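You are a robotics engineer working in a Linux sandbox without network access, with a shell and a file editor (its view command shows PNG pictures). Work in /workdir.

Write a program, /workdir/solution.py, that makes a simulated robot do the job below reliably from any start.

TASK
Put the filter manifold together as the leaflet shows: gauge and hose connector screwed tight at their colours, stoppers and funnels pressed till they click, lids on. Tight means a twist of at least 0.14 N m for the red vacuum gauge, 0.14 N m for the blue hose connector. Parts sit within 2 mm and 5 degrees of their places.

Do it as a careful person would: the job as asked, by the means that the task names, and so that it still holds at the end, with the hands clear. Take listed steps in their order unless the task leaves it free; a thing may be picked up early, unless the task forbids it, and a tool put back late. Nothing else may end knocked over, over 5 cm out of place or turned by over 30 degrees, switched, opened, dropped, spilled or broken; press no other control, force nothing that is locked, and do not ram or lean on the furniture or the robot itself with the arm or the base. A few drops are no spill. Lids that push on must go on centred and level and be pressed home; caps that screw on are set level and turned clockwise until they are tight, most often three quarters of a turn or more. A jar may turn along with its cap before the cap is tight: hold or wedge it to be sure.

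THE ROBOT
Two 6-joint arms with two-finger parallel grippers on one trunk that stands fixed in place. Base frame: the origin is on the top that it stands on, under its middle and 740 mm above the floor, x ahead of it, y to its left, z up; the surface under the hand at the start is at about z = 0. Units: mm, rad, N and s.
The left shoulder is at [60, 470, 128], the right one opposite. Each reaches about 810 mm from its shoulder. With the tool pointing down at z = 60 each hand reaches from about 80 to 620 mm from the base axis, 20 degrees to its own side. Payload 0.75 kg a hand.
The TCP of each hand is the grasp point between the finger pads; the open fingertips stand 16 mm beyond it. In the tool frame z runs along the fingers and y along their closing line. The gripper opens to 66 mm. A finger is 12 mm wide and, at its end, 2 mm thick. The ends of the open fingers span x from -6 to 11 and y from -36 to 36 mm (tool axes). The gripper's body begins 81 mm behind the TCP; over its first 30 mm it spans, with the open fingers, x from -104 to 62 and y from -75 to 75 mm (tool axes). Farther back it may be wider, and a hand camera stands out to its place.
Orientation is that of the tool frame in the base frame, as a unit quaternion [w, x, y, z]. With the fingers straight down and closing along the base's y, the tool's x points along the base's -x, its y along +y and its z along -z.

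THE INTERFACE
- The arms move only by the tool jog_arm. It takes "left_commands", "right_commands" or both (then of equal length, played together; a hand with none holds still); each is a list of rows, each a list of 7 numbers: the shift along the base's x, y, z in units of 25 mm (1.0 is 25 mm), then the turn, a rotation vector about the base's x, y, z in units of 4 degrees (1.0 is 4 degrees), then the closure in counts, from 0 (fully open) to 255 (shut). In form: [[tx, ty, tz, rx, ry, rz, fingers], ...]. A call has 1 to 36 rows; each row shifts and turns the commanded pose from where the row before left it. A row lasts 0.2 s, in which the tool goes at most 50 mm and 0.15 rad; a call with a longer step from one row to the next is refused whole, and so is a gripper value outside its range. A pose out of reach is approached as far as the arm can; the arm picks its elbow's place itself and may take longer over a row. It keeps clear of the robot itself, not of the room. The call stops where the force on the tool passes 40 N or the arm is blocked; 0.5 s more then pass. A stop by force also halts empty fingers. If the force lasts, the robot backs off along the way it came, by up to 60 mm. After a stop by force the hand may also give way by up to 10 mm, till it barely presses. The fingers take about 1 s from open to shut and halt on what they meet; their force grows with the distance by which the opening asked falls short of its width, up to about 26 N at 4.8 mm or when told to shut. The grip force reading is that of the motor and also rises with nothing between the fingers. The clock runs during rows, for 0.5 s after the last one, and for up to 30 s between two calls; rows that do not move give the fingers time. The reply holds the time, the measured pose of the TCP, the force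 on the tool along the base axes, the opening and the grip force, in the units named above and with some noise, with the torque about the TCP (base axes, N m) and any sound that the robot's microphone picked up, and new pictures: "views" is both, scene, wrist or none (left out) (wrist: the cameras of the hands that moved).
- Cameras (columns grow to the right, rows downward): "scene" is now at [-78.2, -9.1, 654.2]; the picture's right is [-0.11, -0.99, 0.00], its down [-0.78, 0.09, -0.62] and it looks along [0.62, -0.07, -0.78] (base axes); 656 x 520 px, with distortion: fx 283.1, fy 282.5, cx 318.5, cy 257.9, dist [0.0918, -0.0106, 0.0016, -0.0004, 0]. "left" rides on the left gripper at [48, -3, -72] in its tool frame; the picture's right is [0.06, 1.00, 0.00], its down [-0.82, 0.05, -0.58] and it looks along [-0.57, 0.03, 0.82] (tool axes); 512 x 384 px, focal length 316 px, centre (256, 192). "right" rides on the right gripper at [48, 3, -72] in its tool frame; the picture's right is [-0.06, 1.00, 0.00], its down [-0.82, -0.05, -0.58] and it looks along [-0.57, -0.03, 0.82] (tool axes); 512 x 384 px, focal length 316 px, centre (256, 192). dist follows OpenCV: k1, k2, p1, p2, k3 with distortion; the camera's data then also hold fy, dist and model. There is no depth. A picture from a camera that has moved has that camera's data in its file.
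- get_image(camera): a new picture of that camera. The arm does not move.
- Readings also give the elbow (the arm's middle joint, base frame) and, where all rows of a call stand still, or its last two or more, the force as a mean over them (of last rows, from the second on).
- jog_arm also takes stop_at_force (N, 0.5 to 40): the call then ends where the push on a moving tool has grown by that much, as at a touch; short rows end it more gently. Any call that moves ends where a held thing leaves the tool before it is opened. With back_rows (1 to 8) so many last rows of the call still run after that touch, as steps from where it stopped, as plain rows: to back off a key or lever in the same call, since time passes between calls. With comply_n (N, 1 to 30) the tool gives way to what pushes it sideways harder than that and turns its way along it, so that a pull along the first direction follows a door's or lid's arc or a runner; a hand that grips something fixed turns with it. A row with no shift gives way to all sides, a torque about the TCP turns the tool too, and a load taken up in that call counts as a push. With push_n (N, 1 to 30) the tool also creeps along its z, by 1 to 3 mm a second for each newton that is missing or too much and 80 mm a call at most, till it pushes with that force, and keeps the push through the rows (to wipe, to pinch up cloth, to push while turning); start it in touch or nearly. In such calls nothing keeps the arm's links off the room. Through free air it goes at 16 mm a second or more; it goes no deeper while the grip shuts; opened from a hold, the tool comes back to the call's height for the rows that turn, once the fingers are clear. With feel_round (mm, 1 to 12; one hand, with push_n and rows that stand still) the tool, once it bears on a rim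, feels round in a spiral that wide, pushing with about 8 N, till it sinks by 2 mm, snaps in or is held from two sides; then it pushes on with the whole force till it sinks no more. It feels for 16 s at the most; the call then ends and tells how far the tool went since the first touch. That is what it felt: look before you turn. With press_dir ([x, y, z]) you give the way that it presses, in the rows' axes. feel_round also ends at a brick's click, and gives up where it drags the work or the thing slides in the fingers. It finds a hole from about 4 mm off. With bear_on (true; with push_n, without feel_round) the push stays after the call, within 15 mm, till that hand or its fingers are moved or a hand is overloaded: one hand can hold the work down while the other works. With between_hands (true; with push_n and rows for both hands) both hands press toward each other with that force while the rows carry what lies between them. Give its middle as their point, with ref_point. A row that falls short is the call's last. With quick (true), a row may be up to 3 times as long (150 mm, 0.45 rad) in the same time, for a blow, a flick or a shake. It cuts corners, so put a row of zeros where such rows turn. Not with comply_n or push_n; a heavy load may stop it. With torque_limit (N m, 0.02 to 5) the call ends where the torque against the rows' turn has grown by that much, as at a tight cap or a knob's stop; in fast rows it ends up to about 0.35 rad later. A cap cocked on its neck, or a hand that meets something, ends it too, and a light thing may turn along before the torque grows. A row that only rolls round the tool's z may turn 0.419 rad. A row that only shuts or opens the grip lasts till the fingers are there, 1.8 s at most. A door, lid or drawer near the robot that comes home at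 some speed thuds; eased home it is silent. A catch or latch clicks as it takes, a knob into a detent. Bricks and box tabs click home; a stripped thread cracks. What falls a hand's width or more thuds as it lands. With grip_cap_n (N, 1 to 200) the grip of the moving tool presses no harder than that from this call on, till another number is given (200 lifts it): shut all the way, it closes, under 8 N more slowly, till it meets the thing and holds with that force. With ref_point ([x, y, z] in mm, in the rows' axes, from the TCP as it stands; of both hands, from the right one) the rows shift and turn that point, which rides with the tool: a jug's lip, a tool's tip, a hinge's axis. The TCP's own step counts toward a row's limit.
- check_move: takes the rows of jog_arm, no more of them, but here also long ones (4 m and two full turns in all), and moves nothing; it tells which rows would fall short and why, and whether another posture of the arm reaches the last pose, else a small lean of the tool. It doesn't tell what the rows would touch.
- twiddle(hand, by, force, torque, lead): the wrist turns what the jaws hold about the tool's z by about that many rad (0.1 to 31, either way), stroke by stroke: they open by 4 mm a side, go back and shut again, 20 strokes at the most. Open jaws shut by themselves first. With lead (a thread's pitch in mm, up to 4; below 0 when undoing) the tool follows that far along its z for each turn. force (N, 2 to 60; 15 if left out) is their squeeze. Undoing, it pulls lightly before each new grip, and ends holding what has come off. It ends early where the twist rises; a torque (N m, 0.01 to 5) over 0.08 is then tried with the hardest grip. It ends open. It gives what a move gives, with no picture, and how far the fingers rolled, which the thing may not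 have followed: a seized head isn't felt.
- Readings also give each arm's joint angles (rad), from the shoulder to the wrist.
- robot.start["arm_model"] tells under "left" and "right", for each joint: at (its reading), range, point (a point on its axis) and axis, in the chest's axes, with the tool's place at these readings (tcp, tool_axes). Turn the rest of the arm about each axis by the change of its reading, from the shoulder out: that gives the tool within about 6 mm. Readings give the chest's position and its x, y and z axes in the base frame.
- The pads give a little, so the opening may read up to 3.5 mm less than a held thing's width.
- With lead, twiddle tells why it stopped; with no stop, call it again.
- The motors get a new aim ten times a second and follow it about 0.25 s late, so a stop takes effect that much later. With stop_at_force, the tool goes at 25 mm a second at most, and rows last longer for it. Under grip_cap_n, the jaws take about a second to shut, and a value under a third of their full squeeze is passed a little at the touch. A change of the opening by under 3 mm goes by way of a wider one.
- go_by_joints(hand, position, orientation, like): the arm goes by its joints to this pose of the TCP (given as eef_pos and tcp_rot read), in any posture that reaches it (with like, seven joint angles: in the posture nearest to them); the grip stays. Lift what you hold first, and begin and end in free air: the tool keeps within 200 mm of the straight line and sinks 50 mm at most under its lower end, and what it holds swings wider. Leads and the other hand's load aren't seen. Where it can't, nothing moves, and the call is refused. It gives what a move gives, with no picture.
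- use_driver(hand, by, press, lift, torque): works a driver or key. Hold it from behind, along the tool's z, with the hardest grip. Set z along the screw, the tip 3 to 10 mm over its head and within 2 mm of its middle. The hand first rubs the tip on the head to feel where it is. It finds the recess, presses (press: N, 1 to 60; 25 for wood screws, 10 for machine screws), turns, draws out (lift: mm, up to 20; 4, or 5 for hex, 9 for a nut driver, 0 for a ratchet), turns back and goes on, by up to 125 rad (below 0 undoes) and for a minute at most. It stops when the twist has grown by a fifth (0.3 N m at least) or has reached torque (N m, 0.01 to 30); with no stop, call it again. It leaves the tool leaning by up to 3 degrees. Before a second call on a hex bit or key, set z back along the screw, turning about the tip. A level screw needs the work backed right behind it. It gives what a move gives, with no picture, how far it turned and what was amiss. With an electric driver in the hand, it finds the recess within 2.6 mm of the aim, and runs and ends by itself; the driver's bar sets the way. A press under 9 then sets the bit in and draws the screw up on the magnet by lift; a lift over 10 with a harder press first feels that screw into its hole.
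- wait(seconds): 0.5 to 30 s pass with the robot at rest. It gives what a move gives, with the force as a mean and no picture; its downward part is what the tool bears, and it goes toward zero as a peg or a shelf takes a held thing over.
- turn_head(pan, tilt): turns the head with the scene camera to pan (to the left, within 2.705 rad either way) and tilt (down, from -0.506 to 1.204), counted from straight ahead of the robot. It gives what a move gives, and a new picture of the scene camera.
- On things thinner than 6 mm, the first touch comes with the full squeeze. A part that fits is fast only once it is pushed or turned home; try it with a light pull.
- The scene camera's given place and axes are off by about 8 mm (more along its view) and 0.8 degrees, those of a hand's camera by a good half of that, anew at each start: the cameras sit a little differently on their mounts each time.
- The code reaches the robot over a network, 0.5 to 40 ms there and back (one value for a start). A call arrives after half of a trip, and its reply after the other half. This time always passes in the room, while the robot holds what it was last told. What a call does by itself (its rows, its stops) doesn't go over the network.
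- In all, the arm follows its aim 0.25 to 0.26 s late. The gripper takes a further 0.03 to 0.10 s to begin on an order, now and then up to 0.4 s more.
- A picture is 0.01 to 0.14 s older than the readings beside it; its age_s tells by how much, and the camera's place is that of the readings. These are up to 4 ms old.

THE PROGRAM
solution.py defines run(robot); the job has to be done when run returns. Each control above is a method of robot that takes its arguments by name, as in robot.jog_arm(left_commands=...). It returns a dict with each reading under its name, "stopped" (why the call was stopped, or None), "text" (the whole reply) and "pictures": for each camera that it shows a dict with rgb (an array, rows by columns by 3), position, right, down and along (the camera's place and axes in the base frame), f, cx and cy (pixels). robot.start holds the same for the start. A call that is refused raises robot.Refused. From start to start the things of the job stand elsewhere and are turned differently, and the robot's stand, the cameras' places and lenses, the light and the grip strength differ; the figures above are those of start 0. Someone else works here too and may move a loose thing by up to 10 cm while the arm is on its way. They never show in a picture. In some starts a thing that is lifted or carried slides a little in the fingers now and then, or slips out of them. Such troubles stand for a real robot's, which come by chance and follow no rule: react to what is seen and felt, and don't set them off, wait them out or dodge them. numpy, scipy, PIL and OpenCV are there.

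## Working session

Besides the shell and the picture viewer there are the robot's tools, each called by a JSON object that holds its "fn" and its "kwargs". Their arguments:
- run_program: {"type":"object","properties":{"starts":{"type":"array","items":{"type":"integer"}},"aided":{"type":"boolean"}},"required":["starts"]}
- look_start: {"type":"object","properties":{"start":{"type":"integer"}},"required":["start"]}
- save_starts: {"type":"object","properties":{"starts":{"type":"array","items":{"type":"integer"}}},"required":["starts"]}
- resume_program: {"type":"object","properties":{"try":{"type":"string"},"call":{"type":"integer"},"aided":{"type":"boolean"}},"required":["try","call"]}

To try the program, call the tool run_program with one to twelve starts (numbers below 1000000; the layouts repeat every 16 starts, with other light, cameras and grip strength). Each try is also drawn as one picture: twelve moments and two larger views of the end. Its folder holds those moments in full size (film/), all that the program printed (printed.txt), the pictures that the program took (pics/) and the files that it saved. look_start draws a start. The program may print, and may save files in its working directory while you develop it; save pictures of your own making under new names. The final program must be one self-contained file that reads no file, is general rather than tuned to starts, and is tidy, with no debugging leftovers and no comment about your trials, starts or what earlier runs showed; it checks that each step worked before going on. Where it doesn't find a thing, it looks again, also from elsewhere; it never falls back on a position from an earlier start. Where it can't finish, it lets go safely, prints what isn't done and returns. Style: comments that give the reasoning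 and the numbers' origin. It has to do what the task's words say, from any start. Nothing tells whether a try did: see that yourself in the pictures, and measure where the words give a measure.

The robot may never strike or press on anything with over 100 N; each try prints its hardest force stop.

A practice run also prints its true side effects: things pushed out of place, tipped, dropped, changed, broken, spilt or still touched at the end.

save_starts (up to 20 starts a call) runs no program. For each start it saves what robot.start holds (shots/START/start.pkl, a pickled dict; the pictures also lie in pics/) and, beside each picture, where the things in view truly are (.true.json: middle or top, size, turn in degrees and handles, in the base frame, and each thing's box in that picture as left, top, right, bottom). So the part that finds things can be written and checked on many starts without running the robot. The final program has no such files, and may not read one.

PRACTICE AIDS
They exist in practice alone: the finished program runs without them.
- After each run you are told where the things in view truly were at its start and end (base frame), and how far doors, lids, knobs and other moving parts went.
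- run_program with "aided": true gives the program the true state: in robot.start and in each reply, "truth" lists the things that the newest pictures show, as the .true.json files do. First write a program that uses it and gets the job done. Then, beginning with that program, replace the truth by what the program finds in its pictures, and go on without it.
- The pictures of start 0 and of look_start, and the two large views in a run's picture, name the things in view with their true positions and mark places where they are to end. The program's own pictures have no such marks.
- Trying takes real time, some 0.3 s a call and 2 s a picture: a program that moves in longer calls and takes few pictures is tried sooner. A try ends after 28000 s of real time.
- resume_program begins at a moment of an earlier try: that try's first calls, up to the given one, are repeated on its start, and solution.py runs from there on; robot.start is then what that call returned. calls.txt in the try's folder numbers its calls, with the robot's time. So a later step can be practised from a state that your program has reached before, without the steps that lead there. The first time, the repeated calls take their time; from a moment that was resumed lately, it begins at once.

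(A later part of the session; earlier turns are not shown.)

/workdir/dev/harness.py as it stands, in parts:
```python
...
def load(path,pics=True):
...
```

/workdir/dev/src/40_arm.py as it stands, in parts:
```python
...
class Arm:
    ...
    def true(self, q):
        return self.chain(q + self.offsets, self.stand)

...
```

```bash
cd /workdir; cat dev/src/40_arm.py
```

```text
# ---------------------------------------------------------------- the arms

# Link lengths, from robot.start["arm_model"]. The upper arm stands BEND off its joint's zero.
UPPER_ARM, BEND, FOREARM, HAND = 305.94, 0.1974, 300.0, 199.7
OPEN = 66.0
# Joint ranges with some room to spare. The wrist stays bent one way, clear of where its two rolls line up.
LOWEST = np.array([-2.9, -1.7, 0.15, -2.6, 0.3, -2.9])
HIGHEST = np.array([2.9, 1.15, 3.0, 2.6, 2.12, 2.9])
# Friction keeps a joint behind its command by about this, going up and going down; refined as the arm moves.
TRAIL = np.array([[2.5, -4, 8, 2, 3, 3], [-2.5, -28, -10, -2, -7, -3]]) * 1e-3
# The joints' stiffness in N mm per rad, from the lag and the force when the fingers press on the table.
STIFFNESS = np.array([60, 240, 230, 20, 85, 10]) * 1e3


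class Jolt(Exception):
    """A move did not run to its end."""


class Arm:
    """One arm: its true pose as far as it is known, and moves that allow for the joints' friction."""

    def __init__(self, robot, side):
        self.robot, self.side = robot, side
        self.sign = 1 if side == "left" else -1
        self.mirror = np.diag([1.0, -self.sign, 1, 1])       # the left arm mirrors the right one
        self.shoulder = np.array([60.0, 470 * self.sign, 128])
        # What the calibration finds: the joints' zero errors, the stand's pose, the camera's pose on the hand.
        self.offsets, self.stand = np.zeros(6), pose(self.shoulder)
        self.read(robot.start)
        self.mount = inv(self.read_pose) @ camera_pose(robot.start["pictures"][side])
        self.aim, self.heading, self.trail = self.q.copy(), np.zeros(6), TRAIL.copy()
        self.closure = 0

    def read(self, reply):
        self.reply = reply
        self.q = np.delete(reply[self.side + "_joint angles"], 2)        # the third reading is no joint
        self.read_pose = pose(reply[self.side + "_eef_pos"], from_quaternion(reply[self.side + "_tcp_rot"]))
        self.width = reply[self.side + "_width"]
        self.force = np.array(reply.get(self.side + "_mean force", reply[self.side + "_ft_force"]))

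    def chain(self, q, stand):
        """The tool's pose, the joints' axes and a point on each axis."""
        waist = rot(0, 0, q[0])
        elbow = waist @ [np.sin(q[1] + BEND), 0, np.cos(q[1] + BEND)] * UPPER_ARM
        fore = waist @ rot(0, q[1] + q[2], 0)
        wrist = elbow + fore[:, 2] * FOREARM
        rolled = fore @ rot(0, 0, q[3])
        R = rolled @ rot(0, q[4], 0) @ rot(0, 0, q[5])
        axes = np.array([UP, waist[:, 1], waist[:, 1], fore[:, 2], rolled[:, 1], R[:, 2]])
        frame = stand @ self.mirror
        return (frame @ pose(wrist + R[:, 2] * HAND, R) @ self.mirror, -self.sign * axes @ frame[:3, :3].T,
                apply(frame, [0 * UP, 0 * UP, elbow, wrist, wrist, wrist]))

    def nominal(self, q):
        return self.chain(q, pose(self.shoulder))[0]

    def true(self, q):
        return self.chain(q + self.offsets, self.stand)

    def tool(self):
        """The tool's true pose. The pose reading is finer than the joint readings, so it is the one corrected."""
        return self.true(self.q)[0] @ inv(self.nominal(self.q)) @ self.read_pose

    def jacobian(self, q, point):
        _, axes, points = self.true(q)
        return np.c_[cross(axes, point - points), axes].T

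    def solve(self, T):
        """The joint readings at which the tool truly has this pose, or None."""
        T = self.mirror @ inv(self.stand) @ T @ self.mirror
        wrist = T[:3, 3] - T[:3, 2] * HAND
        d = norm(wrist)
        if not 170 < d < UPPER_ARM + FOREARM - 6:
            return None
        slope = np.arctan2(norm(wrist[:2]), wrist[2])
        upper = slope - np.arccos((UPPER_ARM ** 2 + d * d - FOREARM ** 2) / (2 * UPPER_ARM * d)) - BEND
        fore = slope + np.arccos((FOREARM ** 2 + d * d - UPPER_ARM ** 2) / (2 * FOREARM * d))
        waist = np.arctan2(wrist[1], wrist[0])
        W = rot(0, -fore, 0) @ rot(0, 0, -waist) @ T[:3, :3]
        q = np.array([waist, upper, fore - upper, np.arctan2(W[1, 2], W[0, 2]), np.arccos(W[2, 2].clip(-1, 1)),
                      np.arctan2(W[2, 1], -W[2, 0])]) - self.offsets
        return q if (q > LOWEST).all() and (q < HIGHEST).all() else None

    def line(self, A, B):
        """Joint readings along the straight way from pose A to pose B, or None."""
        d = gap(B, A)
        count = int(max(norm(d[:3]) / 20, norm(d[3:]) / 0.1)) + 1
        qs = [self.solve(nudge(A, d * (k + 1) / count)) for k in range(count)]
        if all(q is not None for q in qs) and abs(np.diff(qs, axis=0)).max(initial=0) < 0.5:
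            return qs

    def send(self, aims, speed=40.0, rest=0, **options):
        """Commands these joint values in turn, at up to `speed` mm a row, and rests for some rows."""
        rows = []
        for aim in aims:
            for count in itertools.count(1):
                poses = [self.nominal(q) for q in np.linspace(self.aim, aim, count + 1)]
                steps = [gap(B, A) for A, B in zip(poses, poses[1:])]
                if all(norm(d[:3]) <= speed and norm(d[3:]) <= 0.14 for d in steps):
                    break
            rows += [[*map(float, np.r_[d[:3] / 25, d[3:] / rad(4)]), self.closure] for d in steps]
            self.aim = np.array(aim)
        rows += [[0] * 6 + [self.closure]] * rest
        while rows:
            extra = options if len(rows) <= 36 else {}
            self.read(self.robot.jog_arm(**{self.side + "_commands": rows[:36]}, **extra))
            rows = rows[36:]
            if self.reply["stopped"] or "out of reach" in self.reply["text"]:
                self.aim, self.heading = self.q.copy(), np.zeros(6)      # the robot now commands what it measures
                raise Jolt(self.reply["stopped"] or "out of reach")

    def move(self, qs, **options):
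        """Goes through these joint readings in free air; a joint that turns round is led by its trail."""
        lead, last, turned, aims = self.aim - self.q, self.q, self.q, []
        for q in qs:
            way = np.sign(q - last) * (abs(q - last) > 0.001)            # less is within the readings' step
            reverses = (way != 0) & (way != self.heading)
            lead = np.where(reverses, np.where(way > 0, *self.trail), lead)
            turned, self.heading = np.where(reverses, last, turned), np.where(reverses, way, self.heading)
            last = np.where(way != 0, q, last)
            aims.append(last + lead)
        self.send(aims, **options)
        for row, way in zip(self.trail, (1, -1)):
            ran = (self.heading == way) & ((self.q - turned) * way > 0.008)
            row += 0.5 * ran * (self.aim - self.q - row)

    def glide(self, T, **options):
        qs = self.line(self.tool(), T)
        if qs is None:
            raise Jolt("no straight way")
        self.move(qs, **options)

    def grip(self, opening, **options):
        self.closure = int(round(255 * (1 - np.clip(opening, 0, OPEN) / OPEN)))
        self.send([], rest=3, **options)

    def view(self):
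        """What the hand's camera shows now, with the fingers blanked out."""
        if self.side not in (self.reply.get("pictures") or {}):
            self.read(self.robot.get_image(camera=self.side))
        tool = self.tool()
        view = View(self.reply["pictures"][self.side], tool @ self.mount)
        view.hidden = view.shadow(moved(fingers(self.width), tool), 5)
        return view


# ---------------------------------------------------------------- calibration

class Calibration:
    """A Kalman filter over the errors of both arms and the head camera, and over the manifold's pose.

    Each arm has 18 numbers: joint zeros, camera mount and stand. Then come six for the head camera
    and six for the manifold, which serves as the calibration target.
    """
    FIRST = dict(left=0, right=18)
    HEAD, PLACE = np.s_[36:42], np.s_[42:48]
    FLAT = np.array([1, 1, 0.02, 0.02, 0.02, 1])                 # the manifold stands flat on the table

    def __init__(self, arms):
        self.arms, self.head, self.manifold = arms, pose(), None
        arm = [.025, .01, .01, .05, .025, .04] + [5, 5, 6] + [.01] * 3 + [1, 1, 2.5, .006, .006, .001]
        self.cov = np.diag(np.array(arm * 2 + [8, 8, 12] + [.014] * 3 + [1] * 6) ** 2)

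    def put_manifold(self, T, shift, turn):
        self.manifold = T
        self.cov[self.PLACE], self.cov[:, self.PLACE] = 0, 0
        self.cov[self.PLACE, self.PLACE] = doubt(shift * self.FLAT[:3], turn * self.FLAT[3:])

    def effect(self, view, point, arm=None, rides=False):
        """How each error seems to move a thing at `point`, which stands still or rides with the hand."""
        J = np.zeros((6, 48))
        camera = -lever(point - view.pose[:3, 3])
        if arm is None:
            J[:, self.HEAD] = camera @ np.kron(np.eye(2), (view.pose @ inv(self.head))[:3, :3])
            return J
        i = self.FIRST[arm.side]
        J[:, i + 6:i + 12] = camera @ np.kron(np.eye(2), arm.tool()[:3, :3])
        if not rides:
            J[:, i:i + 6], J[:, i + 12:i + 18] = -arm.jacobian(arm.q, point), -lever(point - arm.shoulder)
        return J

    def measure(self, view, model, T, J, noise, least, hidden=None):
        """Fits a model that is expected at T and, if the fit is good, learns from where it shows."""
        cov = J @ self.cov @ J.T
        cov = cov + np.diag(cov.diagonal()) * 0.05 ** 2 + noise      # J itself is off by some 5 %
        fit = view.fit(model, T, cov, hidden)
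        if fit.quality < least:
            return None
        gain = self.cov @ J.T @ np.linalg.inv(cov)
        d = gain @ gap(fit.pose, T)
        self.cov = self.cov - gain @ (cov - fit.cov) @ gain.T
        for arm in self.arms:
            joints, mount, stand = d[self.FIRST[arm.side]:][:18].reshape(3, 6)
            arm.offsets, arm.mount, arm.stand = arm.offsets + joints, nudge(arm.mount, mount), nudge(arm.stand, stand)
        self.head = nudge(self.head, d[self.HEAD])
        if self.manifold is not None:
            self.manifold = nudge(self.manifold, d[self.PLACE])
        return fit

    def see_fingers(self, arm):
        view, tool = arm.view(), arm.tool()
        bows = view.shadow(moved(fingers(arm.width)[1::2], tool), 12)        # only the wedges are exact
        return self.measure(view, fingers(arm.width)[::2], tool, self.effect(view, tool[:3, 3], arm, True),
                            doubt(0.2, 0.003), 0.85, bows)

    def see_manifold(self, view, model, arm=None, least=0.5):
        """Returns the manifold's pose as it seems from this view, which is what counts for a hand near by."""
        J = self.effect(view, self.manifold[:3, 3], arm)
        J[:, self.PLACE] = np.eye(6)
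        # What no calibration explains: 0.5 mm and 0.15 degrees at the hand.
        fit = self.measure(view, model, self.manifold, J, doubt(0.5, 0.003, view.pose[:3, 3] - self.manifold[:3, 3]), least)
        return fit
```

```bash
cd /workdir; cat dev/src/50_plan.py dev/src/60_job.py
```

```text
# ---------------------------------------------------------------- parts, room and reach

# height: where on its axis a part is gripped; depth: how far the fingertips go past that point;
# width: its diameter there; bulk: cylinders (radius, from z, to z) that hold it.
Kind = namedtuple("Kind", "height depth width bulk")
KINDS = dict(
    gauge=Kind(33, 6, 42, [(9, 0, 22), (21, 22, 42)]),
    connector=Kind(18, 5, 25.6, [(5, 0, 50), (13, 10, 25)]),
    stopper=Kind(22, 5, 36, [(15, 0, 15), (18, 15, 25)]),
    base=Kind(45, 6, 52, [(5, 0, 25), (18, 25, 34), (26, 34, 50.5)]),
    frit=Kind(7, 3, 44, [(22, 0, 9)]),
    funnel=Kind(66, 6, 57.6, [(30, 0, 78)]),
    lid=Kind(18.5, 5, 15.8, [(30, 0, 9.5), (8, 9, 25)]))
# Height of each part's bottom over the table when it is home.
SEAT = dict(gauge=52, connector=52, stopper=60.4, base=60.4, frit=106.4, funnel=99, lid=171)

DOWN = np.diag([-1.0, 1, -1])                     # the tool's axes with the fingers straight down
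# Balls (x, y, z, radius) that hold a finger, and the hand with its camera and housing.
FINGER_BALLS = np.array([(0, 1, 15, .6), (4.6, 1, 15, .6), (9.2, 1, 15, .6), (0, 3.5, 6, 3), (9, 3.5, 6, 3),
                         (-2, 6, -4, 4.5), (9, 6, -4, 4.5), (-5, 10, -17, 7), (10, 10, -17, 7), (-11, 15, -36, 11),
                         (13, 15, -36, 11), (-13, 17, -56, 14), (18, 17, -54, 14)])
HAND_BALLS = np.array([(x, y, -99, 20) for x in (-11, 11) for y in (-60, -30, 0, 30, 60)]
                      + [(52, 0, -82, 15), (35, 0, -85, 9), (-84, 0, -120, 33), (-50, 0, -125, 20),
                         (0, 0, -130, 34), (0, 0, -165, 40), (0, 0, -200, 45)])


class Part:
    """A loose or fitted part. Its pose is in the base frame, or in the manifold's once it is fitted."""

    def __init__(self, kind, T, cov):
        self.kind, self.pose, self.cov = kind, T, cov

    def model(self, T=None):
        return [(SHAPES[self.kind], self.pose if T is None else T)]

    def middle(self):
        return apply(self.pose, KINDS[self.kind].height * UP)

    def lean(self):
        return angle(self.pose[:3, 2], UP)


def levelled(T):
    """The same pose of a round thing, turned about its axis so that its y axis is level."""
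    y = unit(cross(UP, T[:3, 2] + 1e-6))
    return pose(T[:3, 3], np.c_[cross(y, T[:3, 2]), y, T[:3, 2]])


def hand_axes(turn, tilt):
    """The tool's axes with the fingers tilted from straight down toward the compass direction `turn`."""
    return rot(0, 0, turn) @ rot(0, -tilt, 0) @ DOWN


def hold(kind, turn, tilt):
    """The tool's pose in the frame of a part that it grips."""
    R, k = hand_axes(turn, tilt), KINDS[kind]
    return pose(k.height * UP - R @ (TIP_X, 0, TIP_Z - k.depth), R)


def backed(T, distance):
    return T @ pose(-distance * UP)


def cylinders(T, bulk):
    """Rows of (middle, axis, radius, half length)."""
    return [np.r_[apply(T, (a + b) / 2 * UP), T[:3, 2], r, (b - a) / 2] for r, a, b in bulk]


def distances(points, solids):
    """From each point to the nearest of these cylinders; below zero inside one."""
    d = points[:, None] - solids[:, :3]
    along = (d * solids[:, 3:6]).sum(2)
    out = np.sqrt(np.maximum((d * d).sum(2) - along ** 2, 0)) - solids[:, 6]
    along = abs(along) - solids[:, 7]
    return (np.hypot(out.clip(0), along.clip(0)) + np.maximum(out, along).clip(max=0)).min(1)


def clearance(arm, q, opening, solids, load=None):
    """The least distance from the hand, the forearm and the load (a part in the tool frame) to the solids."""
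    T, _, joints = arm.true(q)
    finger = FINGER_BALLS + (0, opening / 2, 0, 0)
    balls = np.r_[finger, finger * (1, -1, 1, 1), HAND_BALLS]
    if load is not None:
        rim = apply(load.pose, SHAPES[load.kind].points[::3])
        balls = np.r_[balls, np.c_[rim, np.zeros(len(rim))]]
    points = np.r_[apply(T, balls[:, :3]), np.linspace(joints[3], joints[2], 6)[1:4]]
    return (distances(points, solids) - np.r_[balls[:, 3], 35, 35, 35]).min()


def strain(q):
    """How awkward a posture is: a stretched arm sags, and a straight or far-rolled wrist has no room to correct."""
    def over(x):
        return max(x, 0) ** 2
    return (over((0.95 - q[2]) / 0.3) + over((q[2] - 2.7) / 0.2) + over((0.65 - q[4]) / 0.2) + over((q[4] - 1.9) / 0.15)
            + over((abs(q[5]) - 2.4) / 0.3) + 0.6 * q[3] ** 2 + 0.03 * q[5] ** 2)


def best_of(options, penalty):
    """Of (cost, item) pairs, the one with the least cost plus penalty. Penalties are slow, so few are reckoned."""
    best = (np.inf, None)
    for cost, item in sorted(options, key=lambda o: o[0]):
        if cost >= best[0]:
            break
        best = min(best, (cost + penalty(item), item), key=lambda o: o[0])
    return best


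def crowding(room, enough=8.0, least=1.5):
    return np.inf if room < least else 6 * (max(enough - room, 0) / (enough - least)) ** 2


# ---------------------------------------------------------------- the job

class Trouble(Exception):
    """A step did not work."""


TURNS = rad(np.arange(0, 360, 15))


class Job:
    def __init__(self, robot):
        self.robot = robot
        self.arms = [Arm(robot, side) for side in ("left", "right")]
        self.calibration = Calibration(self.arms)
        self.loose, self.fitted, self.furniture = [], {}, []
        self.load = None                          # the part in the hand, with its pose in the tool frame
        self.busy = None                          # the arm that is out of its parking place

    # ---- getting about

    def solids(self, but=None):
        rows = cylinders(pose(), [(3000, -100, 0), (60, 0, 40), (30, 0, 700)])      # table, and the head's pole
        for arm in self.arms:
            rows += cylinders(pose(arm.shoulder * (1, 1, 0)), [(105, 0, 25), (65, 0, 160)])
        M = self.calibration.manifold
        if M is not None:
            for x in CUP_X:
                rows += cylinders(M @ pose((x, 0, 0)), [(18, 30, 75)])
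            along = M @ pose(R=rot(0, np.pi / 2, 0))
            rows += cylinders(shifted(along, 30 * UP), [(12.5, -150, 150)])
            rows += cylinders(shifted(along, -10 * UP), [(63, -161, -152), (63, 152, 161)])
            for x in (-PORT_X, PORT_X):
                rows += cylinders(M @ pose((x, 0, 0)), [(11, 30, 62)])
        for part in self.loose:
            rows += cylinders(part.pose, KINDS[part.kind].bulk) * (part is not but)
        for part in self.fitted.values():
            rows += cylinders(M @ part.pose, KINDS[part.kind].bulk) * (part is not but)
        return np.array(rows + self.furniture)

    def raised(self, arm, q, height):
        """The posture q lifted to a height, and drawn in toward the shoulder as far as reach demands."""
        T = arm.true(q)[0]
        inward = unit((arm.shoulder - T[:3, 3]) * (1, 1, 0))
        for pull in (0, 20, 45, 80, 120, -30, -70):
            up = arm.solve(shifted(T, max(height - T[2, 3], 0) * UP + pull * inward))
            if up is not None and abs(up - q).max() < 1.2:
                return up
        return q

    def travel(self, arm, q, **options):
        """Goes to a posture by the lowest way that keeps clear of everything known."""
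        if self.busy not in (None, arm):
            self.park(self.busy)
        self.busy = arm
        solids = self.solids()

        def room(posture):
            return clearance(arm, posture, arm.width, solids, self.load)
        # Under way the arm sags and cuts corners, hence 22 mm; at either end it may be as near as it has to.
        ends = [(arm.true(end)[0][:3, 3], room(end) - 1) for end in (arm.q, q)]
        best = (-np.inf, None)
        for height in (0, 90, 130, 170, 210, 260, 310):
            corners = [arm.q, self.raised(arm, arm.q, height), self.raised(arm, q, height), q]
            way = [p for a, b in zip(corners, corners[1:]) if abs(b - a).max() > 1e-6
                   for p in np.linspace(a, b, int(max(abs(b - a) / (.06, .06, .09, .12, .12, .13))) + 2)[1:]] or [q]
            spare = min(room(p) - min(22, *[r + 0.3 * norm(arm.true(p)[0][:3, 3] - end) for end, r in ends])
                        for p in way)
            best = max(best, (spare, way), key=lambda b: b[0])
            if spare >= 0:
                break
        note("travel", arm.side, "height", height, "spare %.0f" % best[0])
        arm.move(best[1], **options)

    def park(self, arm):
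        """Folds the arm away to its own side, out of the head camera's view and the other arm's way."""
        bearing = arm.sign * rad(35)
        T = pose(arm.shoulder + rot(0, 0, bearing) @ (290, 0, 100), hand_axes(bearing, 0))
        self.busy = None
        self.travel(arm, arm.solve(T))
        self.busy = None

    def look_from(self, arm, point, distance, turn=0.0, tilt=0.0):
        """Moves the camera to see a point between the fingers, as near to this turn and tilt as it can."""
        bearing = np.arctan2(*(point - arm.shoulder)[1::-1])
        sight = apply(arm.mount, distance * unit(np.array([0, -0.15, 1])))
        options, solids = [], self.solids()
        for a, b in itertools.product(rad(np.arange(-120, 121, 20)), rad(np.arange(-30, 51, 10))):
            R = hand_axes(bearing + a, b)
            q = arm.solve(pose(point - R @ sight, R))
            if q is not None:
                options.append((strain(q) + ((a - turn) / 0.5) ** 2 + ((b - tilt) / 0.2) ** 2, q))
        cost, q = best_of(options, lambda q: crowding(clearance(arm, q, arm.width, solids, self.load), 30, 15))
        if q is None:
            return None
        self.travel(arm, q, rest=2, views="wrist")
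        return arm.view()

    # ---- measuring

    def assembly(self, but=None):
        return MANIFOLD + [s for part in self.fitted.values() if part is not but for s in part.model()]

    def hidden(self, arm, view, point, but=None):
        """What the fingers, the load and the loose parts hide of a thing at this point."""
        eye = view.pose[:3, 3]
        front = [s for p in self.loose if p is not but and norm(p.middle() - eye) < norm(point - eye)
                 and (p.middle() - eye) @ view.pose[:3, 2] > 50 for s in p.model()]
        if self.load is not None:
            front += self.load.model(arm.tool() @ self.load.pose)
        return view.hidden | view.shadow(front, 4)

    def see_manifold(self, arm):
        view = arm.view()
        view.hidden = self.hidden(arm, view, self.calibration.manifold[:3, 3])
        before = self.calibration.manifold
        fit = self.calibration.see_manifold(view, self.assembly(), arm)
        note("manifold", fit and "q %.2f n %d" % fit[2:], fit and gap(fit.pose, before) * DEG)
        if fit:
            # The fit was made from the camera's pose as it was known before this picture.
            return arm.tool() @ arm.mount @ inv(view.pose) @ fit.pose

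    def calibrate(self, arm):
        """Pictures of the manifold from different sides show the joints' zero errors and the camera's mount."""
        fingers_seen = manifold_seen = 0
        for along, distance, turn, tilt in ((0, 300, 0, 0), (-70, 250, 70, 10), (70, 250, -70, 10), (0, 230, 0, 35),
                                            (-90, 220, -30, -15), (90, 220, 30, -15), (0, 260, 40, 25)):
            point = apply(self.calibration.manifold, (along, 0, 40))
            if self.look_from(arm, point, distance, rad(turn), rad(tilt)):
                if fingers_seen < 2:
                    fingers_seen += bool(self.calibration.see_fingers(arm))
                manifold_seen += self.see_manifold(arm) is not None
        note("calibrated", arm.side, fingers_seen, manifold_seen, arm.offsets * 1e3)
        return fingers_seen > 0 and manifold_seen >= 4

    def see_part(self, arm, part, shift=1.0, turn=0.015):
        """Refines a loose part's pose, which may have changed by so much since it was last seen."""
        view = arm.view()
        cov = part.cov + doubt(shift, turn, part.middle() - part.pose[:3, 3])
        fit = view.fit(part.model(pose()), part.pose, cov, self.hidden(arm, view, part.middle(), part))
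        note("part", part.kind, "q %.2f n %d" % fit[2:], gap(fit.pose, part.pose) * DEG, "at", fit.pose[:3, 3])
        if fit.quality > 0.45:
            part.pose, part.cov = fit.pose, fit.cov
        return fit.quality > 0.45

    def see_load(self, arm, shift=1.5, turn=0.06):
        """Measures how the part sits in the fingers. It can slide and swing along them, but hardly across."""
        view, tool, load = arm.view(), arm.tool(), self.load
        turned = np.kron(np.eye(2), tool[:3, :3])
        cov = turned @ doubt(shift * np.array([1, .4, 1]), turn * np.array([.5, 1, .5]),
                             load.middle() - load.pose[:3, 3]) @ turned.T
        fit = view.fit(load.model(pose()), tool @ load.pose, cov)
        before = load.middle(), load.pose[:3, 2]
        if fit.quality > 0.4:
            load.pose = inv(tool) @ fit.pose
        note("load", "q %.2f n %d" % fit[2:], "mid", load.middle(), load.middle() - before[0], "axis",
             load.pose[:3, 2] * 57.3, "w", arm.width)
        return fit.quality > 0.4

    # ---- picking and placing

    def pick_options(self, arm, part, tilt):
        """The least cost of gripping a loose part with this tilt, and the tool's pose for it in the part's frame."""
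        opening, solids, options = min(KINDS[part.kind].width + 14, OPEN), self.solids(part), []
        for turn in TURNS:
            T = levelled(part.pose) @ hold(part.kind, turn, tilt)
            qs = [arm.solve(P) for P in (T, backed(T, 45), shifted(T, 30 * UP))]
            if all(q is not None for q in qs) and np.ptp(qs, axis=0).max() < 0.6:
                options.append((max(map(strain, qs)), (T, qs)))
        cost, best = best_of(options, lambda o: crowding(min(clearance(arm, q, opening, solids) for q in o[1])))
        return cost, best and inv(part.pose) @ best[0]

    def place_options(self, arm, kind, held, seat, but=None):
        """The least cost of bringing a part, held at this pose in the tool frame, down onto a seat; and the
        seat turned to suit."""
        opening, solids, options = min(KINDS[kind].width + 12, OPEN), self.solids(but), []
        for turn in TURNS:
            turned = seat @ pose(R=rot(0, 0, turn))
            T = turned @ inv(held)
            qs = [arm.solve(P) for P in (T, shifted(T, 40 * UP), backed(T, 40))]
            if all(q is not None for q in qs) and np.ptp(qs, axis=0).max() < 0.6:
                options.append((max(map(strain, qs)), (turned, qs)))
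        cost, best = best_of(options, lambda o: crowding(min(clearance(arm, q, opening, solids) for q in o[1]), 6, -3))
        return cost, best and best[0]

    def settle(self, arm, T, within=0.8, tries=3, **options):
        for _ in range(tries):
            arm.glide(T, speed=20, rest=1, **options)
            miss = gap(T, arm.tool())
            if norm(miss[:2]) < within and abs(miss[2]) < 2 * within:
                break
        note("settle", _, miss * DEG)

    def pick(self, arm, part, tilt):
        kind = KINDS[part.kind]
        cost, grip = self.pick_options(arm, part, tilt)
        note("pick", part.kind, arm.side, "tilt %.0f cost %.1f" % (np.degrees(tilt), cost))
        arm.closure = int(255 * (1 - min(kind.width + 14, OPEN) / OPEN))
        self.travel(arm, arm.solve(backed(part.pose @ grip, 45)), rest=2, views="wrist")
        if not self.see_part(arm, part, 1.5, 0.03):
            raise Trouble("the %s is not where it was" % part.kind)
        arm.glide(backed(part.pose @ grip, 18), speed=20, rest=2, views="wrist")
        self.see_part(arm, part)
        self.settle(arm, backed(part.pose @ grip, 6), 1.5, 2)
        self.settle(arm, part.pose @ grip)
        arm.grip(0)
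        arm.send([], rest=2)
        note("gripped", arm.width)
        self.loose.remove(part)
        self.load = Part(part.kind, inv(grip), None)
        arm.glide(shifted(arm.tool(), 30 * UP), speed=12, rest=2, views="wrist")
        self.see_load(arm, 2, 0.1)

    def lean(self, arm, T, force, rest=2, **options):
        """Commands pose T, and on top of that what the soft joints need to press straight down with a force."""
        q = arm.solve(T)
        if q is None:
            raise Jolt("out of reach")
        J = arm.jacobian(q, apply(T, (TIP_X, 0, 10)))
        way = np.linalg.solve(J, np.r_[-UP, 0, 0, 0])
        lead = np.where(abs(way) < 2e-4, arm.aim - arm.q, np.where(way > 0, *arm.trail))
        arm.heading = np.zeros(6)
        arm.send([q + lead - force * J[2] / STIFFNESS], speed=4, rest=rest, **options)
```

```bash
cd /workdir; cat dev/phys1.py; cat dev/harness.py; cat dev/show.py
```

```text
# ---- physics tests
import time
from harness import Logged
np.set_printoptions(precision=1,suppress=True,linewidth=170)
DEG=np.array([1,1,1,57.3,57.3,57.3]); LOG=open('notes.txt','w'); RB=[None]
def note(*a): print(RB[0].n-1,*a,file=LOG,flush=True)
NAMES={'red vacuum gauge':('gauge',21),'blue hose connector':('connector',25),'blue stopper':('stopper',12.5),'filter base':('base',25.25),'glass frit':('frit',4.5),'filter funnel':('funnel',39),'funnel lid':('lid',12.5)}
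def truth_parts(T):
    for t in T:
        if t['name'] in NAMES:
            k,h=NAMES[t['name']]; R=rot(0,0,rad(t['yaw']))@rot(rad(t.get('tilt',0)),0,0); yield Part(k,pose(np.array(t['centre'])-R[:,2]*h,R),doubt(3,.04,R[:,2]*h))
def setup(robot):
    rb=RB[0]=Logged(robot); J=Job(rb); T=robot.start['truth']; m=[t for t in T if t['name']=='steel manifold'][0]
    J.calibration.put_manifold(pose([*m['centre'][:2],0],rot(0,0,rad(m['yaw']))),1,.01); J.loose=list(truth_parts(T))
    for a in J.arms: J.park(a)
    return J
def sounds(a): return [l for l in a.reply['text'].split('\n') if not l.startswith(('left','right_','chest','clock','head',"right joints"))]
def state(J,a,seat,tag):
    d=gap(a.tool()@J.load.pose,seat)*DEG; note(tag,d,'F',a.force,'w',a.width,sounds(a))
def hover(J,a,seat):
    cost,seat=J.place_options(a,J.load.kind,J.load.pose,J.calibration.manifold@seat); note('place cost',cost); seat=inv(J.calibration.manifold)@seat
    J.travel(a,a.solve(shifted(J.calibration.manifold@seat@inv(J.load.pose),50*UP)),rest=2,views='wrist')
    J.see_load(a); M=J.see_manifold(a); M=J.calibration.manifold if M is None else M
    a.glide(shifted(M@seat@inv(J.load.pose),32*UP),speed=20,rest=2,views='wrist'); J.see_load(a); M2=J.see_manifold(a)
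    return (M if M2 is None else M2)@seat
def insert(J,a,kind,x,entry,forces):
    local=pose((x,0,SEAT[kind])); seat=hover(J,a,local); goal=seat@inv(J.load.pose)
    J.settle(a,shifted(goal,(entry+8)*UP),1,2); J.settle(a,shifted(goal,(entry+2)*UP),.6,3); state(J,a,seat,'over')
    for h in np.arange(entry-1,-4,-3.):
        J.lean(a,shifted(goal,h*UP),0); state(J,a,seat,f'h{h:.0f}')
        if gap(a.tool(),goal)[2]>h+3.5: break
    for F in forces:
        J.lean(a,shifted(goal,gap(a.tool(),goal)[2]*UP),F,rest=3); state(J,a,seat,f'F{F}')
    J.see_load(a); state(J,a,seat,'seen'); J.lean(a,a.tool(),1); state(J,a,seat,'eased')
    return local,seat
def release(J,a,kind,x,local):
    a.grip(KINDS[kind].width+12); a.send([],rest=1); J.load=None; note('released',sounds(a))
    a.glide(backed(a.tool(),45),speed=12,rest=2,views='wrist'); M=J.see_manifold(a); M=J.calibration.manifold if M is None else M
    p=Part(kind,M@local,doubt(2,.05)); J.see_part(a,p); note('rel',(inv(M)@p.pose)[:3,3],(inv(M)@p.pose)[:3,2]*57.3,[(t.kind,t.pose[:3,3],round(t.lean()*57.3)) for t in truth_parts(a.reply['truth']) if norm(t.pose[:2,3]-p.pose[:2,3])<30])
    J.fitted[kind,x]=Part(kind,pose((x,0,(inv(M)@p.pose)[2,3])),None); return p
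def fetch(J,a,part,seat):
    J.look_from(a,part.middle(),190); J.see_part(a,part,2,.03)
    opts=[(J.pick_options(a,part,t)[0]+J.place_options(a,part.kind,inv(hold(part.kind,0,t)),seat)[0]+(t/.35)**2,t) for t in rad([0,10,20,30,40])]; note([(round(c,1),round(t*57.3)) for c,t in opts])
    J.pick(a,part,min(opts)[1])
def nearest(J,kind,p): return min((t for t in J.loose if t.kind==kind),key=lambda t:norm(t.middle()-p)+300*t.lean())
def run(robot):
    J=setup(robot); L,R=J.arms; M=J.calibration.manifold; key=tuple(M[:2,3].round().astype(int))
    if key in((290,-24),(267,-24)):
        J.calibrate(R); J.calibrate(L); x=0.
        for kind,a,entry,forces in(('stopper',L,15,(3,6,10,15,20,25,30)),('base',L,25,(3,6,10)),('frit',L,5,(2,)),('funnel',R,12,(3,6,10,15,20,25,30)),('lid',R,6,(3,6,10))):
            fetch(J,a,nearest(J,kind,np.array([300,250*a.sign,0])),J.calibration.manifold@pose((x,0,SEAT[kind])))
            if kind in('lid','funnel'): robot_pics=RB[0].get_image(camera='scene')
            local,seat=insert(J,a,kind,x,entry,forces); release(J,a,kind,x,local)
    else:
        J.calibrate(R); a=R
        kind,x,p=('connector',PORT_X,(281,-430,6)) if key==(330,-30) else ('gauge',-PORT_X,(300,-310,6))
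        J.look_from(a,np.array(p)+20.*UP,160); part=[t for t in truth_parts(a.reply['truth']) if t.kind==kind][0]; J.loose=[t for t in J.loose if t.kind!=kind]+[part]
        fetch(J,a,part,J.calibration.manifold@pose((x,0,SEAT[kind]))); local,seat=insert(J,a,kind,x,10,(2,4))
        for by in(-1.5,3,6,6,10):
            r=RB[0].twiddle(hand=a.side,by=by,force=15,torque=0.18,lead=1.5*np.sign(by)); a.read(r); a.aim=a.q.copy(); note('twiddle',by,gap(a.tool()@J.load.pose,seat)*DEG,a.width,sounds(a),r['clock'])
            RB[0].get_image(camera=a.side)
        release(J,a,kind,x,local)
    print(open('notes.txt').read()[-200:])
import pickle, time, numpy as np, cv2
from kin import *
class Logged:
    def __init__(s,robot):
        s.r=robot; s.start=robot.start; s.Refused=robot.Refused; s.f=open('log.pkl','wb'); s.n=0; s.tag=''
        s.dump('start',{},robot.start,0)
    def dump(s,name,kw,r,dt):
        r=dict(r)
        if r.get('pictures'):
            r['pictures']={c:dict(p,rgb=cv2.imencode('.png',p['rgb'])[1]) for c,p in r['pictures'].items()}
        pickle.dump(dict(n=s.n,name=name,kw=kw,r=r,dt=dt,tag=s.tag),s.f); s.f.flush(); s.n+=1
    def __getattr__(s,name):
        def f(**kw):
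            t=time.time(); r=getattr(s.r,name)(**kw); s.dump(name,kw,r,time.time()-t); return r
        return f
def load(path,pics=True):
    out=[]
    with open(path,'rb') as f:
        while True:
            try: e=pickle.load(f)
            except (EOFError,pickle.UnpicklingError): break
            if pics:
                for p in (e['r'].get('pictures') or {}).values(): p['rgb']=cv2.imdecode(p['rgb'],1)
            out.append(e)
    return out
import sys, cv2, numpy as np
sys.path.insert(0,'/workdir/dev')
from harness import load
# show.py out cols scale crop(x0,y0,x1,y1|-) run:n[,n..][:cam] ...   wrist pictures are turned by 180 deg
out,cols,sc,crop=sys.argv[1],int(sys.argv[2]),float(sys.argv[3]),sys.argv[4]
ims=[]
for a in sys.argv[5:]:
    a=a.split(':'); L=load(f'/workdir/runs/{a[0]}/log.pkl',pics=False); ns=[]
    for t in a[1].split(','):
        if '-' in t: i,j=t.split('-'); ns+=range(int(i),int(j)+1)
        else: ns.append(int(t))
    for e in L:
        if e['n'] in ns:
            for c,p in (e['r'].get('pictures') or {}).items():
                if len(a)>2 and c!=a[2]: continue
                im=cv2.imdecode(p['rgb'],1)[...,::-1]
                if c!='scene': im=im[::-1,::-1]
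                if crop!='-': x0,y0,x1,y1=map(int,crop.split(',')); im=im[y0:y1,x0:x1]
                im=cv2.resize(np.ascontiguousarray(im),None,fx=sc,fy=sc,interpolation=cv2.INTER_CUBIC if sc>1 else cv2.INTER_AREA)
                if ims and im.shape!=ims[0].shape: im=cv2.resize(im,ims[0].shape[1::-1],interpolation=cv2.INTER_AREA)
                cv2.putText(im,f"{a[0][4:]}:{e['n']}{c[0]} {e['tag'][:28]}",(3,13),0,0.42,(0,255,255),1); ims.append(im)
while len(ims)%cols: ims.append(np.zeros_like(ims[0]))
cv2.imwrite(out,np.vstack([np.hstack(ims[i:i+cols]) for i in range(0,len(ims),cols)]))
```

```bash
cd /workdir; ls shots shots/0 shots/0/pics; ls pics | head; ls tmp | head -50; cat runs/008_start15/notes.txt | cut -c1-260; python - <<'E'
import json
print(json.dumps(json.load(open('/workdir/shots/0/pics/000_scene.true.json')))[:5000])
E
```

```text
shots:
0
1
10
11
12
13
14
15
2
3
4
5
6
7
8
9

shots/0:
pics
start.pkl

shots/0/pics:
000_left.json
000_left.png
000_left.true.json
000_right.json
000_right.png
000_right.true.json
000_scene.json
000_scene.png
000_scene.true.json
a.png
b.png
conn.pkl
fing.pkl
funnel.pkl
kcal_005_start12.pkl
kcal_005_start5.pkl
kcal_005_start8.pkl
kerr.pkl
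m0.png
m1.png
m2.png
m3.png
man.pkl
0 travel left height 0 spare 152
1 travel right height 0 spare 140
2 travel right height 0 spare 122
3 manifold q 0.71 n 324 [  1.2 -12.2  -5.9  -2.   -0.3   0.3]
3 travel right height 0 spare 65
4 manifold q 0.78 n 302 [1.5 0.6 1.6 0.2 0.1 0. ]
4 travel right height 0 spare 62
5 manifold q 0.77 n 322 [ 0.6 -0.  -0.9 -0.3  0.2 -0.4]
5 travel right height 0 spare 19
6 manifold q 0.71 n 405 [ 0.7  0.9 -0.4 -0.   0.2  0.1]
6 travel right height 0 spare 24
7 manifold q 0.71 n 336 [-0.3 -1.1  0.8 -0.1 -0.1  0.1]
7 travel right height 0 spare 54
8 manifold q 0.76 n 421 [-0.5  0.4  0.3  0.1  0.1  0.1]
8 travel right height 0 spare 51
9 manifold q 0.74 n 316 [-0.4  0.5 -0.1 -0.   0.1 -0. ]
9 calibrated right 2 7 [  2.6  -5.8  13.    9.1 -37.3   3.4]
9 travel right height 0 spare 59
10 travel left height 0 spare 121
11 manifold q 0.76 n 313 [-23.   -2.6  -0.2  -1.3   3.5  -3.2]
11 travel left height 0 spare 73
12 manifold q 0.79 n 250 [-1.  -0.4 -0.1 -0.   0.1  0. ]
12 travel left height 0 spare 64
13 manifold q 0.80 n 289 [-0.  -0.5 -0.1 -0.2 -0.  -0.1]
13 travel left height 0 spare 19
14 manifold q 0.76 n 391 [ 1.5 -0.5  0.9 -0.1  0.3  0.1]
14 travel left height 0 spare 20
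15 manifold q 0.71 n 447 [ 0.6 -0.4  0.2  0.  -0.2 -0.2]
15 travel left height 0 spare 42
16 manifold q 0.71 n 348 [-0.9  1.3  0.2  0.1  0.  -0. ]
16 travel left height 0 spare 31
17 manifold q 0.81 n 354 [-0.1 -0.  -0.1  0.1  0.1 -0.1]
17 calibrated left 2 7 [ 20.5   4.4   2.6 -67.  -15.   60.2]
17 travel left height 0 spare 52
18 part stopper q 0.86 n 84 [ 1.8  2.  -0.5  0.3 -0.5 -1. ] at [247.8 194.    6. ]
18 [(np.float64(0.3), 0), (np.float64(0.3), 10), (np.float64(1.1), 20), (np.float64(2.5), 30), (np.float64(4.7), 40)]
18 pick stopper left tilt 10 cost 0.0
18 travel left height 0 spare 18
19 part stopper q 0.83 n 120 [-0.9  0.1  0.8 -0.1  0.4  0.6] at [246.8 194.1   6.8]
20 part stopper q 0.82 n 147 [-0.2 -0.1  0.3 -0.5  0.4  0. ] at [246.7 193.9   7.1]
21 settle 0 [ 0.  -0.2  0.4 -0.4  0.2  0.4]
22 settle 0 [ 0.4 -0.6  0.3 -0.  -0.1  0.2]
24 gripped 33.4
25 load q 0.68 n 134 mid [ 3.2 -0.   9.4] [-1.4 -0.  -1. ] axis [-10.1  -0.2 -56.4] w 33.4
25 place cost 0.0015396765929557507
25 travel left height 130 spare 13
26 load q 0.69 n 134 mid [ 3.2 -0.   9.5] [ 0.  -0.   0.1] axis [-10.   -0.4 -56.4] w 33.4
26 manifold q 0.66 n 138 [-0.2  0.2 -0.1 -0.1 -0.  -0.1]
27 load q 0.67 n 134 mid [ 3.2 -0.   9.5] [-0. -0. -0.] axis [-10.1  -0.2 -56.4] w 33.4
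27 manifold q 0.68 n 150 [-0.2  0.2  0.1 -0.1 -0.1  0.1]
28 settle 0 [-0.  -0.8  0.6 -0.1 -0.2 -0.1]
31 settle 2 [ 0.6 -1.   5.8 -0.3 -0.1 -0.4]
31 over [-0.7  1.1 11.2  0.3  0.1  0.4] F [-0.4  2.   3.2] w 33.4 []
32 h14 [-1.   1.  11.   0.4  0.   0.2] F [ 0.7 -0.6  3. ] w 33.4 []
33 h11 [-0.9  0.1  8.8  0.2 -0.   0.1] F [ 1.4 -2.   3.5] w 33.4 []
34 h8 [-1.3 -0.4  5.6  0.3  0.1 -0.3] F [ 1.6 -2.6  3.6] w 33.4 []
35 h5 [-0.9  0.1  2.6  0.2  0.3 -0.1] F [ 1.4 -3.4  4.9] w 33.4 []
36 h2 [-0.6  0.2  2.   0.2  0.3  0.1] F [ 1.  -3.  11.7] w 33.4 ['heard: snap']
37 h-1 [-0.4 -0.   1.9 -0.3  0.  -0.1] F [ 1.2 -4.  15. ] w 33.3 []
38 F3 [-0.4 -0.1  1.9 -0.3  0.  -0.1] F [-1.7  0.8 10.5] w 33.3 []
39 F6 [-0.3 -0.1  1.8 -0.4 -0.   0.1] F [ 1.5 -6.2 16.5] w 33.3 []
40 F10 [-0.3 -0.2  1.7 -0.4 -0.   0.1] F [ 1.  -5.  17.9] w 33.3 []
41 F15 [-0.4 -0.1  1.6 -0.3 -0.2  0.2] F [ 3.3 -8.1 23.8] w 33.3 []
42 F20 [-0.4 -0.1  1.5 -0.3 -0.2  0.1] F [ 3.6 -9.  27.2] w 33.3 []
{"time_s": 0.0, "things": [{"name": "steel manifold", "centre": [336.0, -79.0, 38.0], "size": [322.0, 120.0, 75.0], "yaw": -89.0, "tilt": 0, "foot_top_z": [0.0, 75.0], "box": [264, 262, 391, 315]}, {"name": "filter base", "centre": [519.0, 387.0, 16.0], "size": [52.0, 52.0, 50.0], "yaw": 92.0, "tilt": 60, "foot_top_z": [-22.0, 54.0], "box": [148, 240, 169, 259]}, {"name": "glass frit", "centre": [367.0, 323.0, 17.0], "size": [44.0, 44.0, 9.0], "yaw": -90.0, "tilt": 0, "foot_top_z": [12.0, 21.0], "box": [161, 284, 181, 301]}, {"name": "funnel lid", "centre": [367.0, -307.0, 19.0], "size": [60.0, 60.0, 25.0], "yaw": -90.0, "tilt": 0, "foot_top_z": [6.0, 31.0], "box": [395, 259, 418, 277]}, {"name": "filter base", "centre": [505.0, 199.0, 25.0], "size": [52.0, 52.0, 50.0], "yaw": -52.0, "tilt": 0, "foot_top_z": [0.0, 51.0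], "box": [213, 233, 233, 252]}, {"name": "glass frit", "centre": [367.0, 235.0, 17.0], "size": [44.0, 44.0, 9.0], "yaw": -90.0, "tilt": 0, "foot_top_z": [12.0, 21.0], "box": [198, 280, 216, 296]}, {"name": "funnel lid", "centre": [406.0, -399.0, 19.0], "size": [60.0, 60.0, 25.0], "yaw": 123.0, "tilt": 0, "foot_top_z": [6.0, 31.0], "box": [422, 246, 445, 263]}, {"name": "filter base", "centre": [196.0, 26.0, 25.0], "size": [52.0, 52.0, 50.0], "yaw": -180.0, "tilt": 0, "foot_top_z": [0.0, 51.0], "box": [277, 323, 301, 348]}, {"name": "glass frit", "centre": [367.0, 147.0, 17.0], "size": [44.0, 44.0, 9.0], "yaw": -90.0, "tilt": 0, "foot_top_z": [12.0, 21.0], "box": [233, 276, 250, 292]}, {"name": "funnel lid", "centre": [367.0, -483.0, 19.0], "size": [60.0, 60.0, 25.0], "yaw": -90.0, "tilt": 0, "foot_top_z": [6.0, 31.0], "box": [457, 253, 481, 271]}, {"name": "blue stopper", "centre": [301.0, 378.0, 15.0], "size": [36.0, 36.0, 25.0], "yaw": -84.0, "tilt": 15, "foot_top_z": [-2.0, 33.0], "box": [129, 309, 150, 326]}, {"name": "filter funnel", "centre": [465.0, -251.0, 43.0], "size": [60.0, 60.0, 78.0], "yaw": 51.0, "tilt": 10, "foot_top_z": [-2.0, 89.0], "box": [368, 220, 390, 253]}, {"name": "blue stopper", "centre": [236.0, 238.0, 16.0], "size": [36.0, 36.0, 25.0], "yaw": 36.0, "tilt": 20, "foot_top_z": [-4.0, 36.0], "box": [187, 327, 206, 344]}, {"name": "filter funnel", "centre": [613.0, -375.0, 39.0], "size": [60.0, 60.0, 78.0], "yaw": -40.0, "tilt": 0, "foot_top_z": [0.0, 78.0], "box": [393, 186, 417, 216]}, {"name": "blue stopper", "centre": [144.0, 130.0, 13.0], "size": [36.0, 36.0, 25.0], "yaw": -47.0, "tilt": 0, "foot_top_z": [0.0, 25.0], "box": [234, 359, 252, 379]}, {"name": "filter funnel", "centre": [647.0, -515.0, 39.0], "size": [60.0, 60.0, 78.0], "yaw": -58.0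, "tilt": 0, "foot_top_z": [0.0, 78.0], "box": [431, 176, 458, 206]}]}
```

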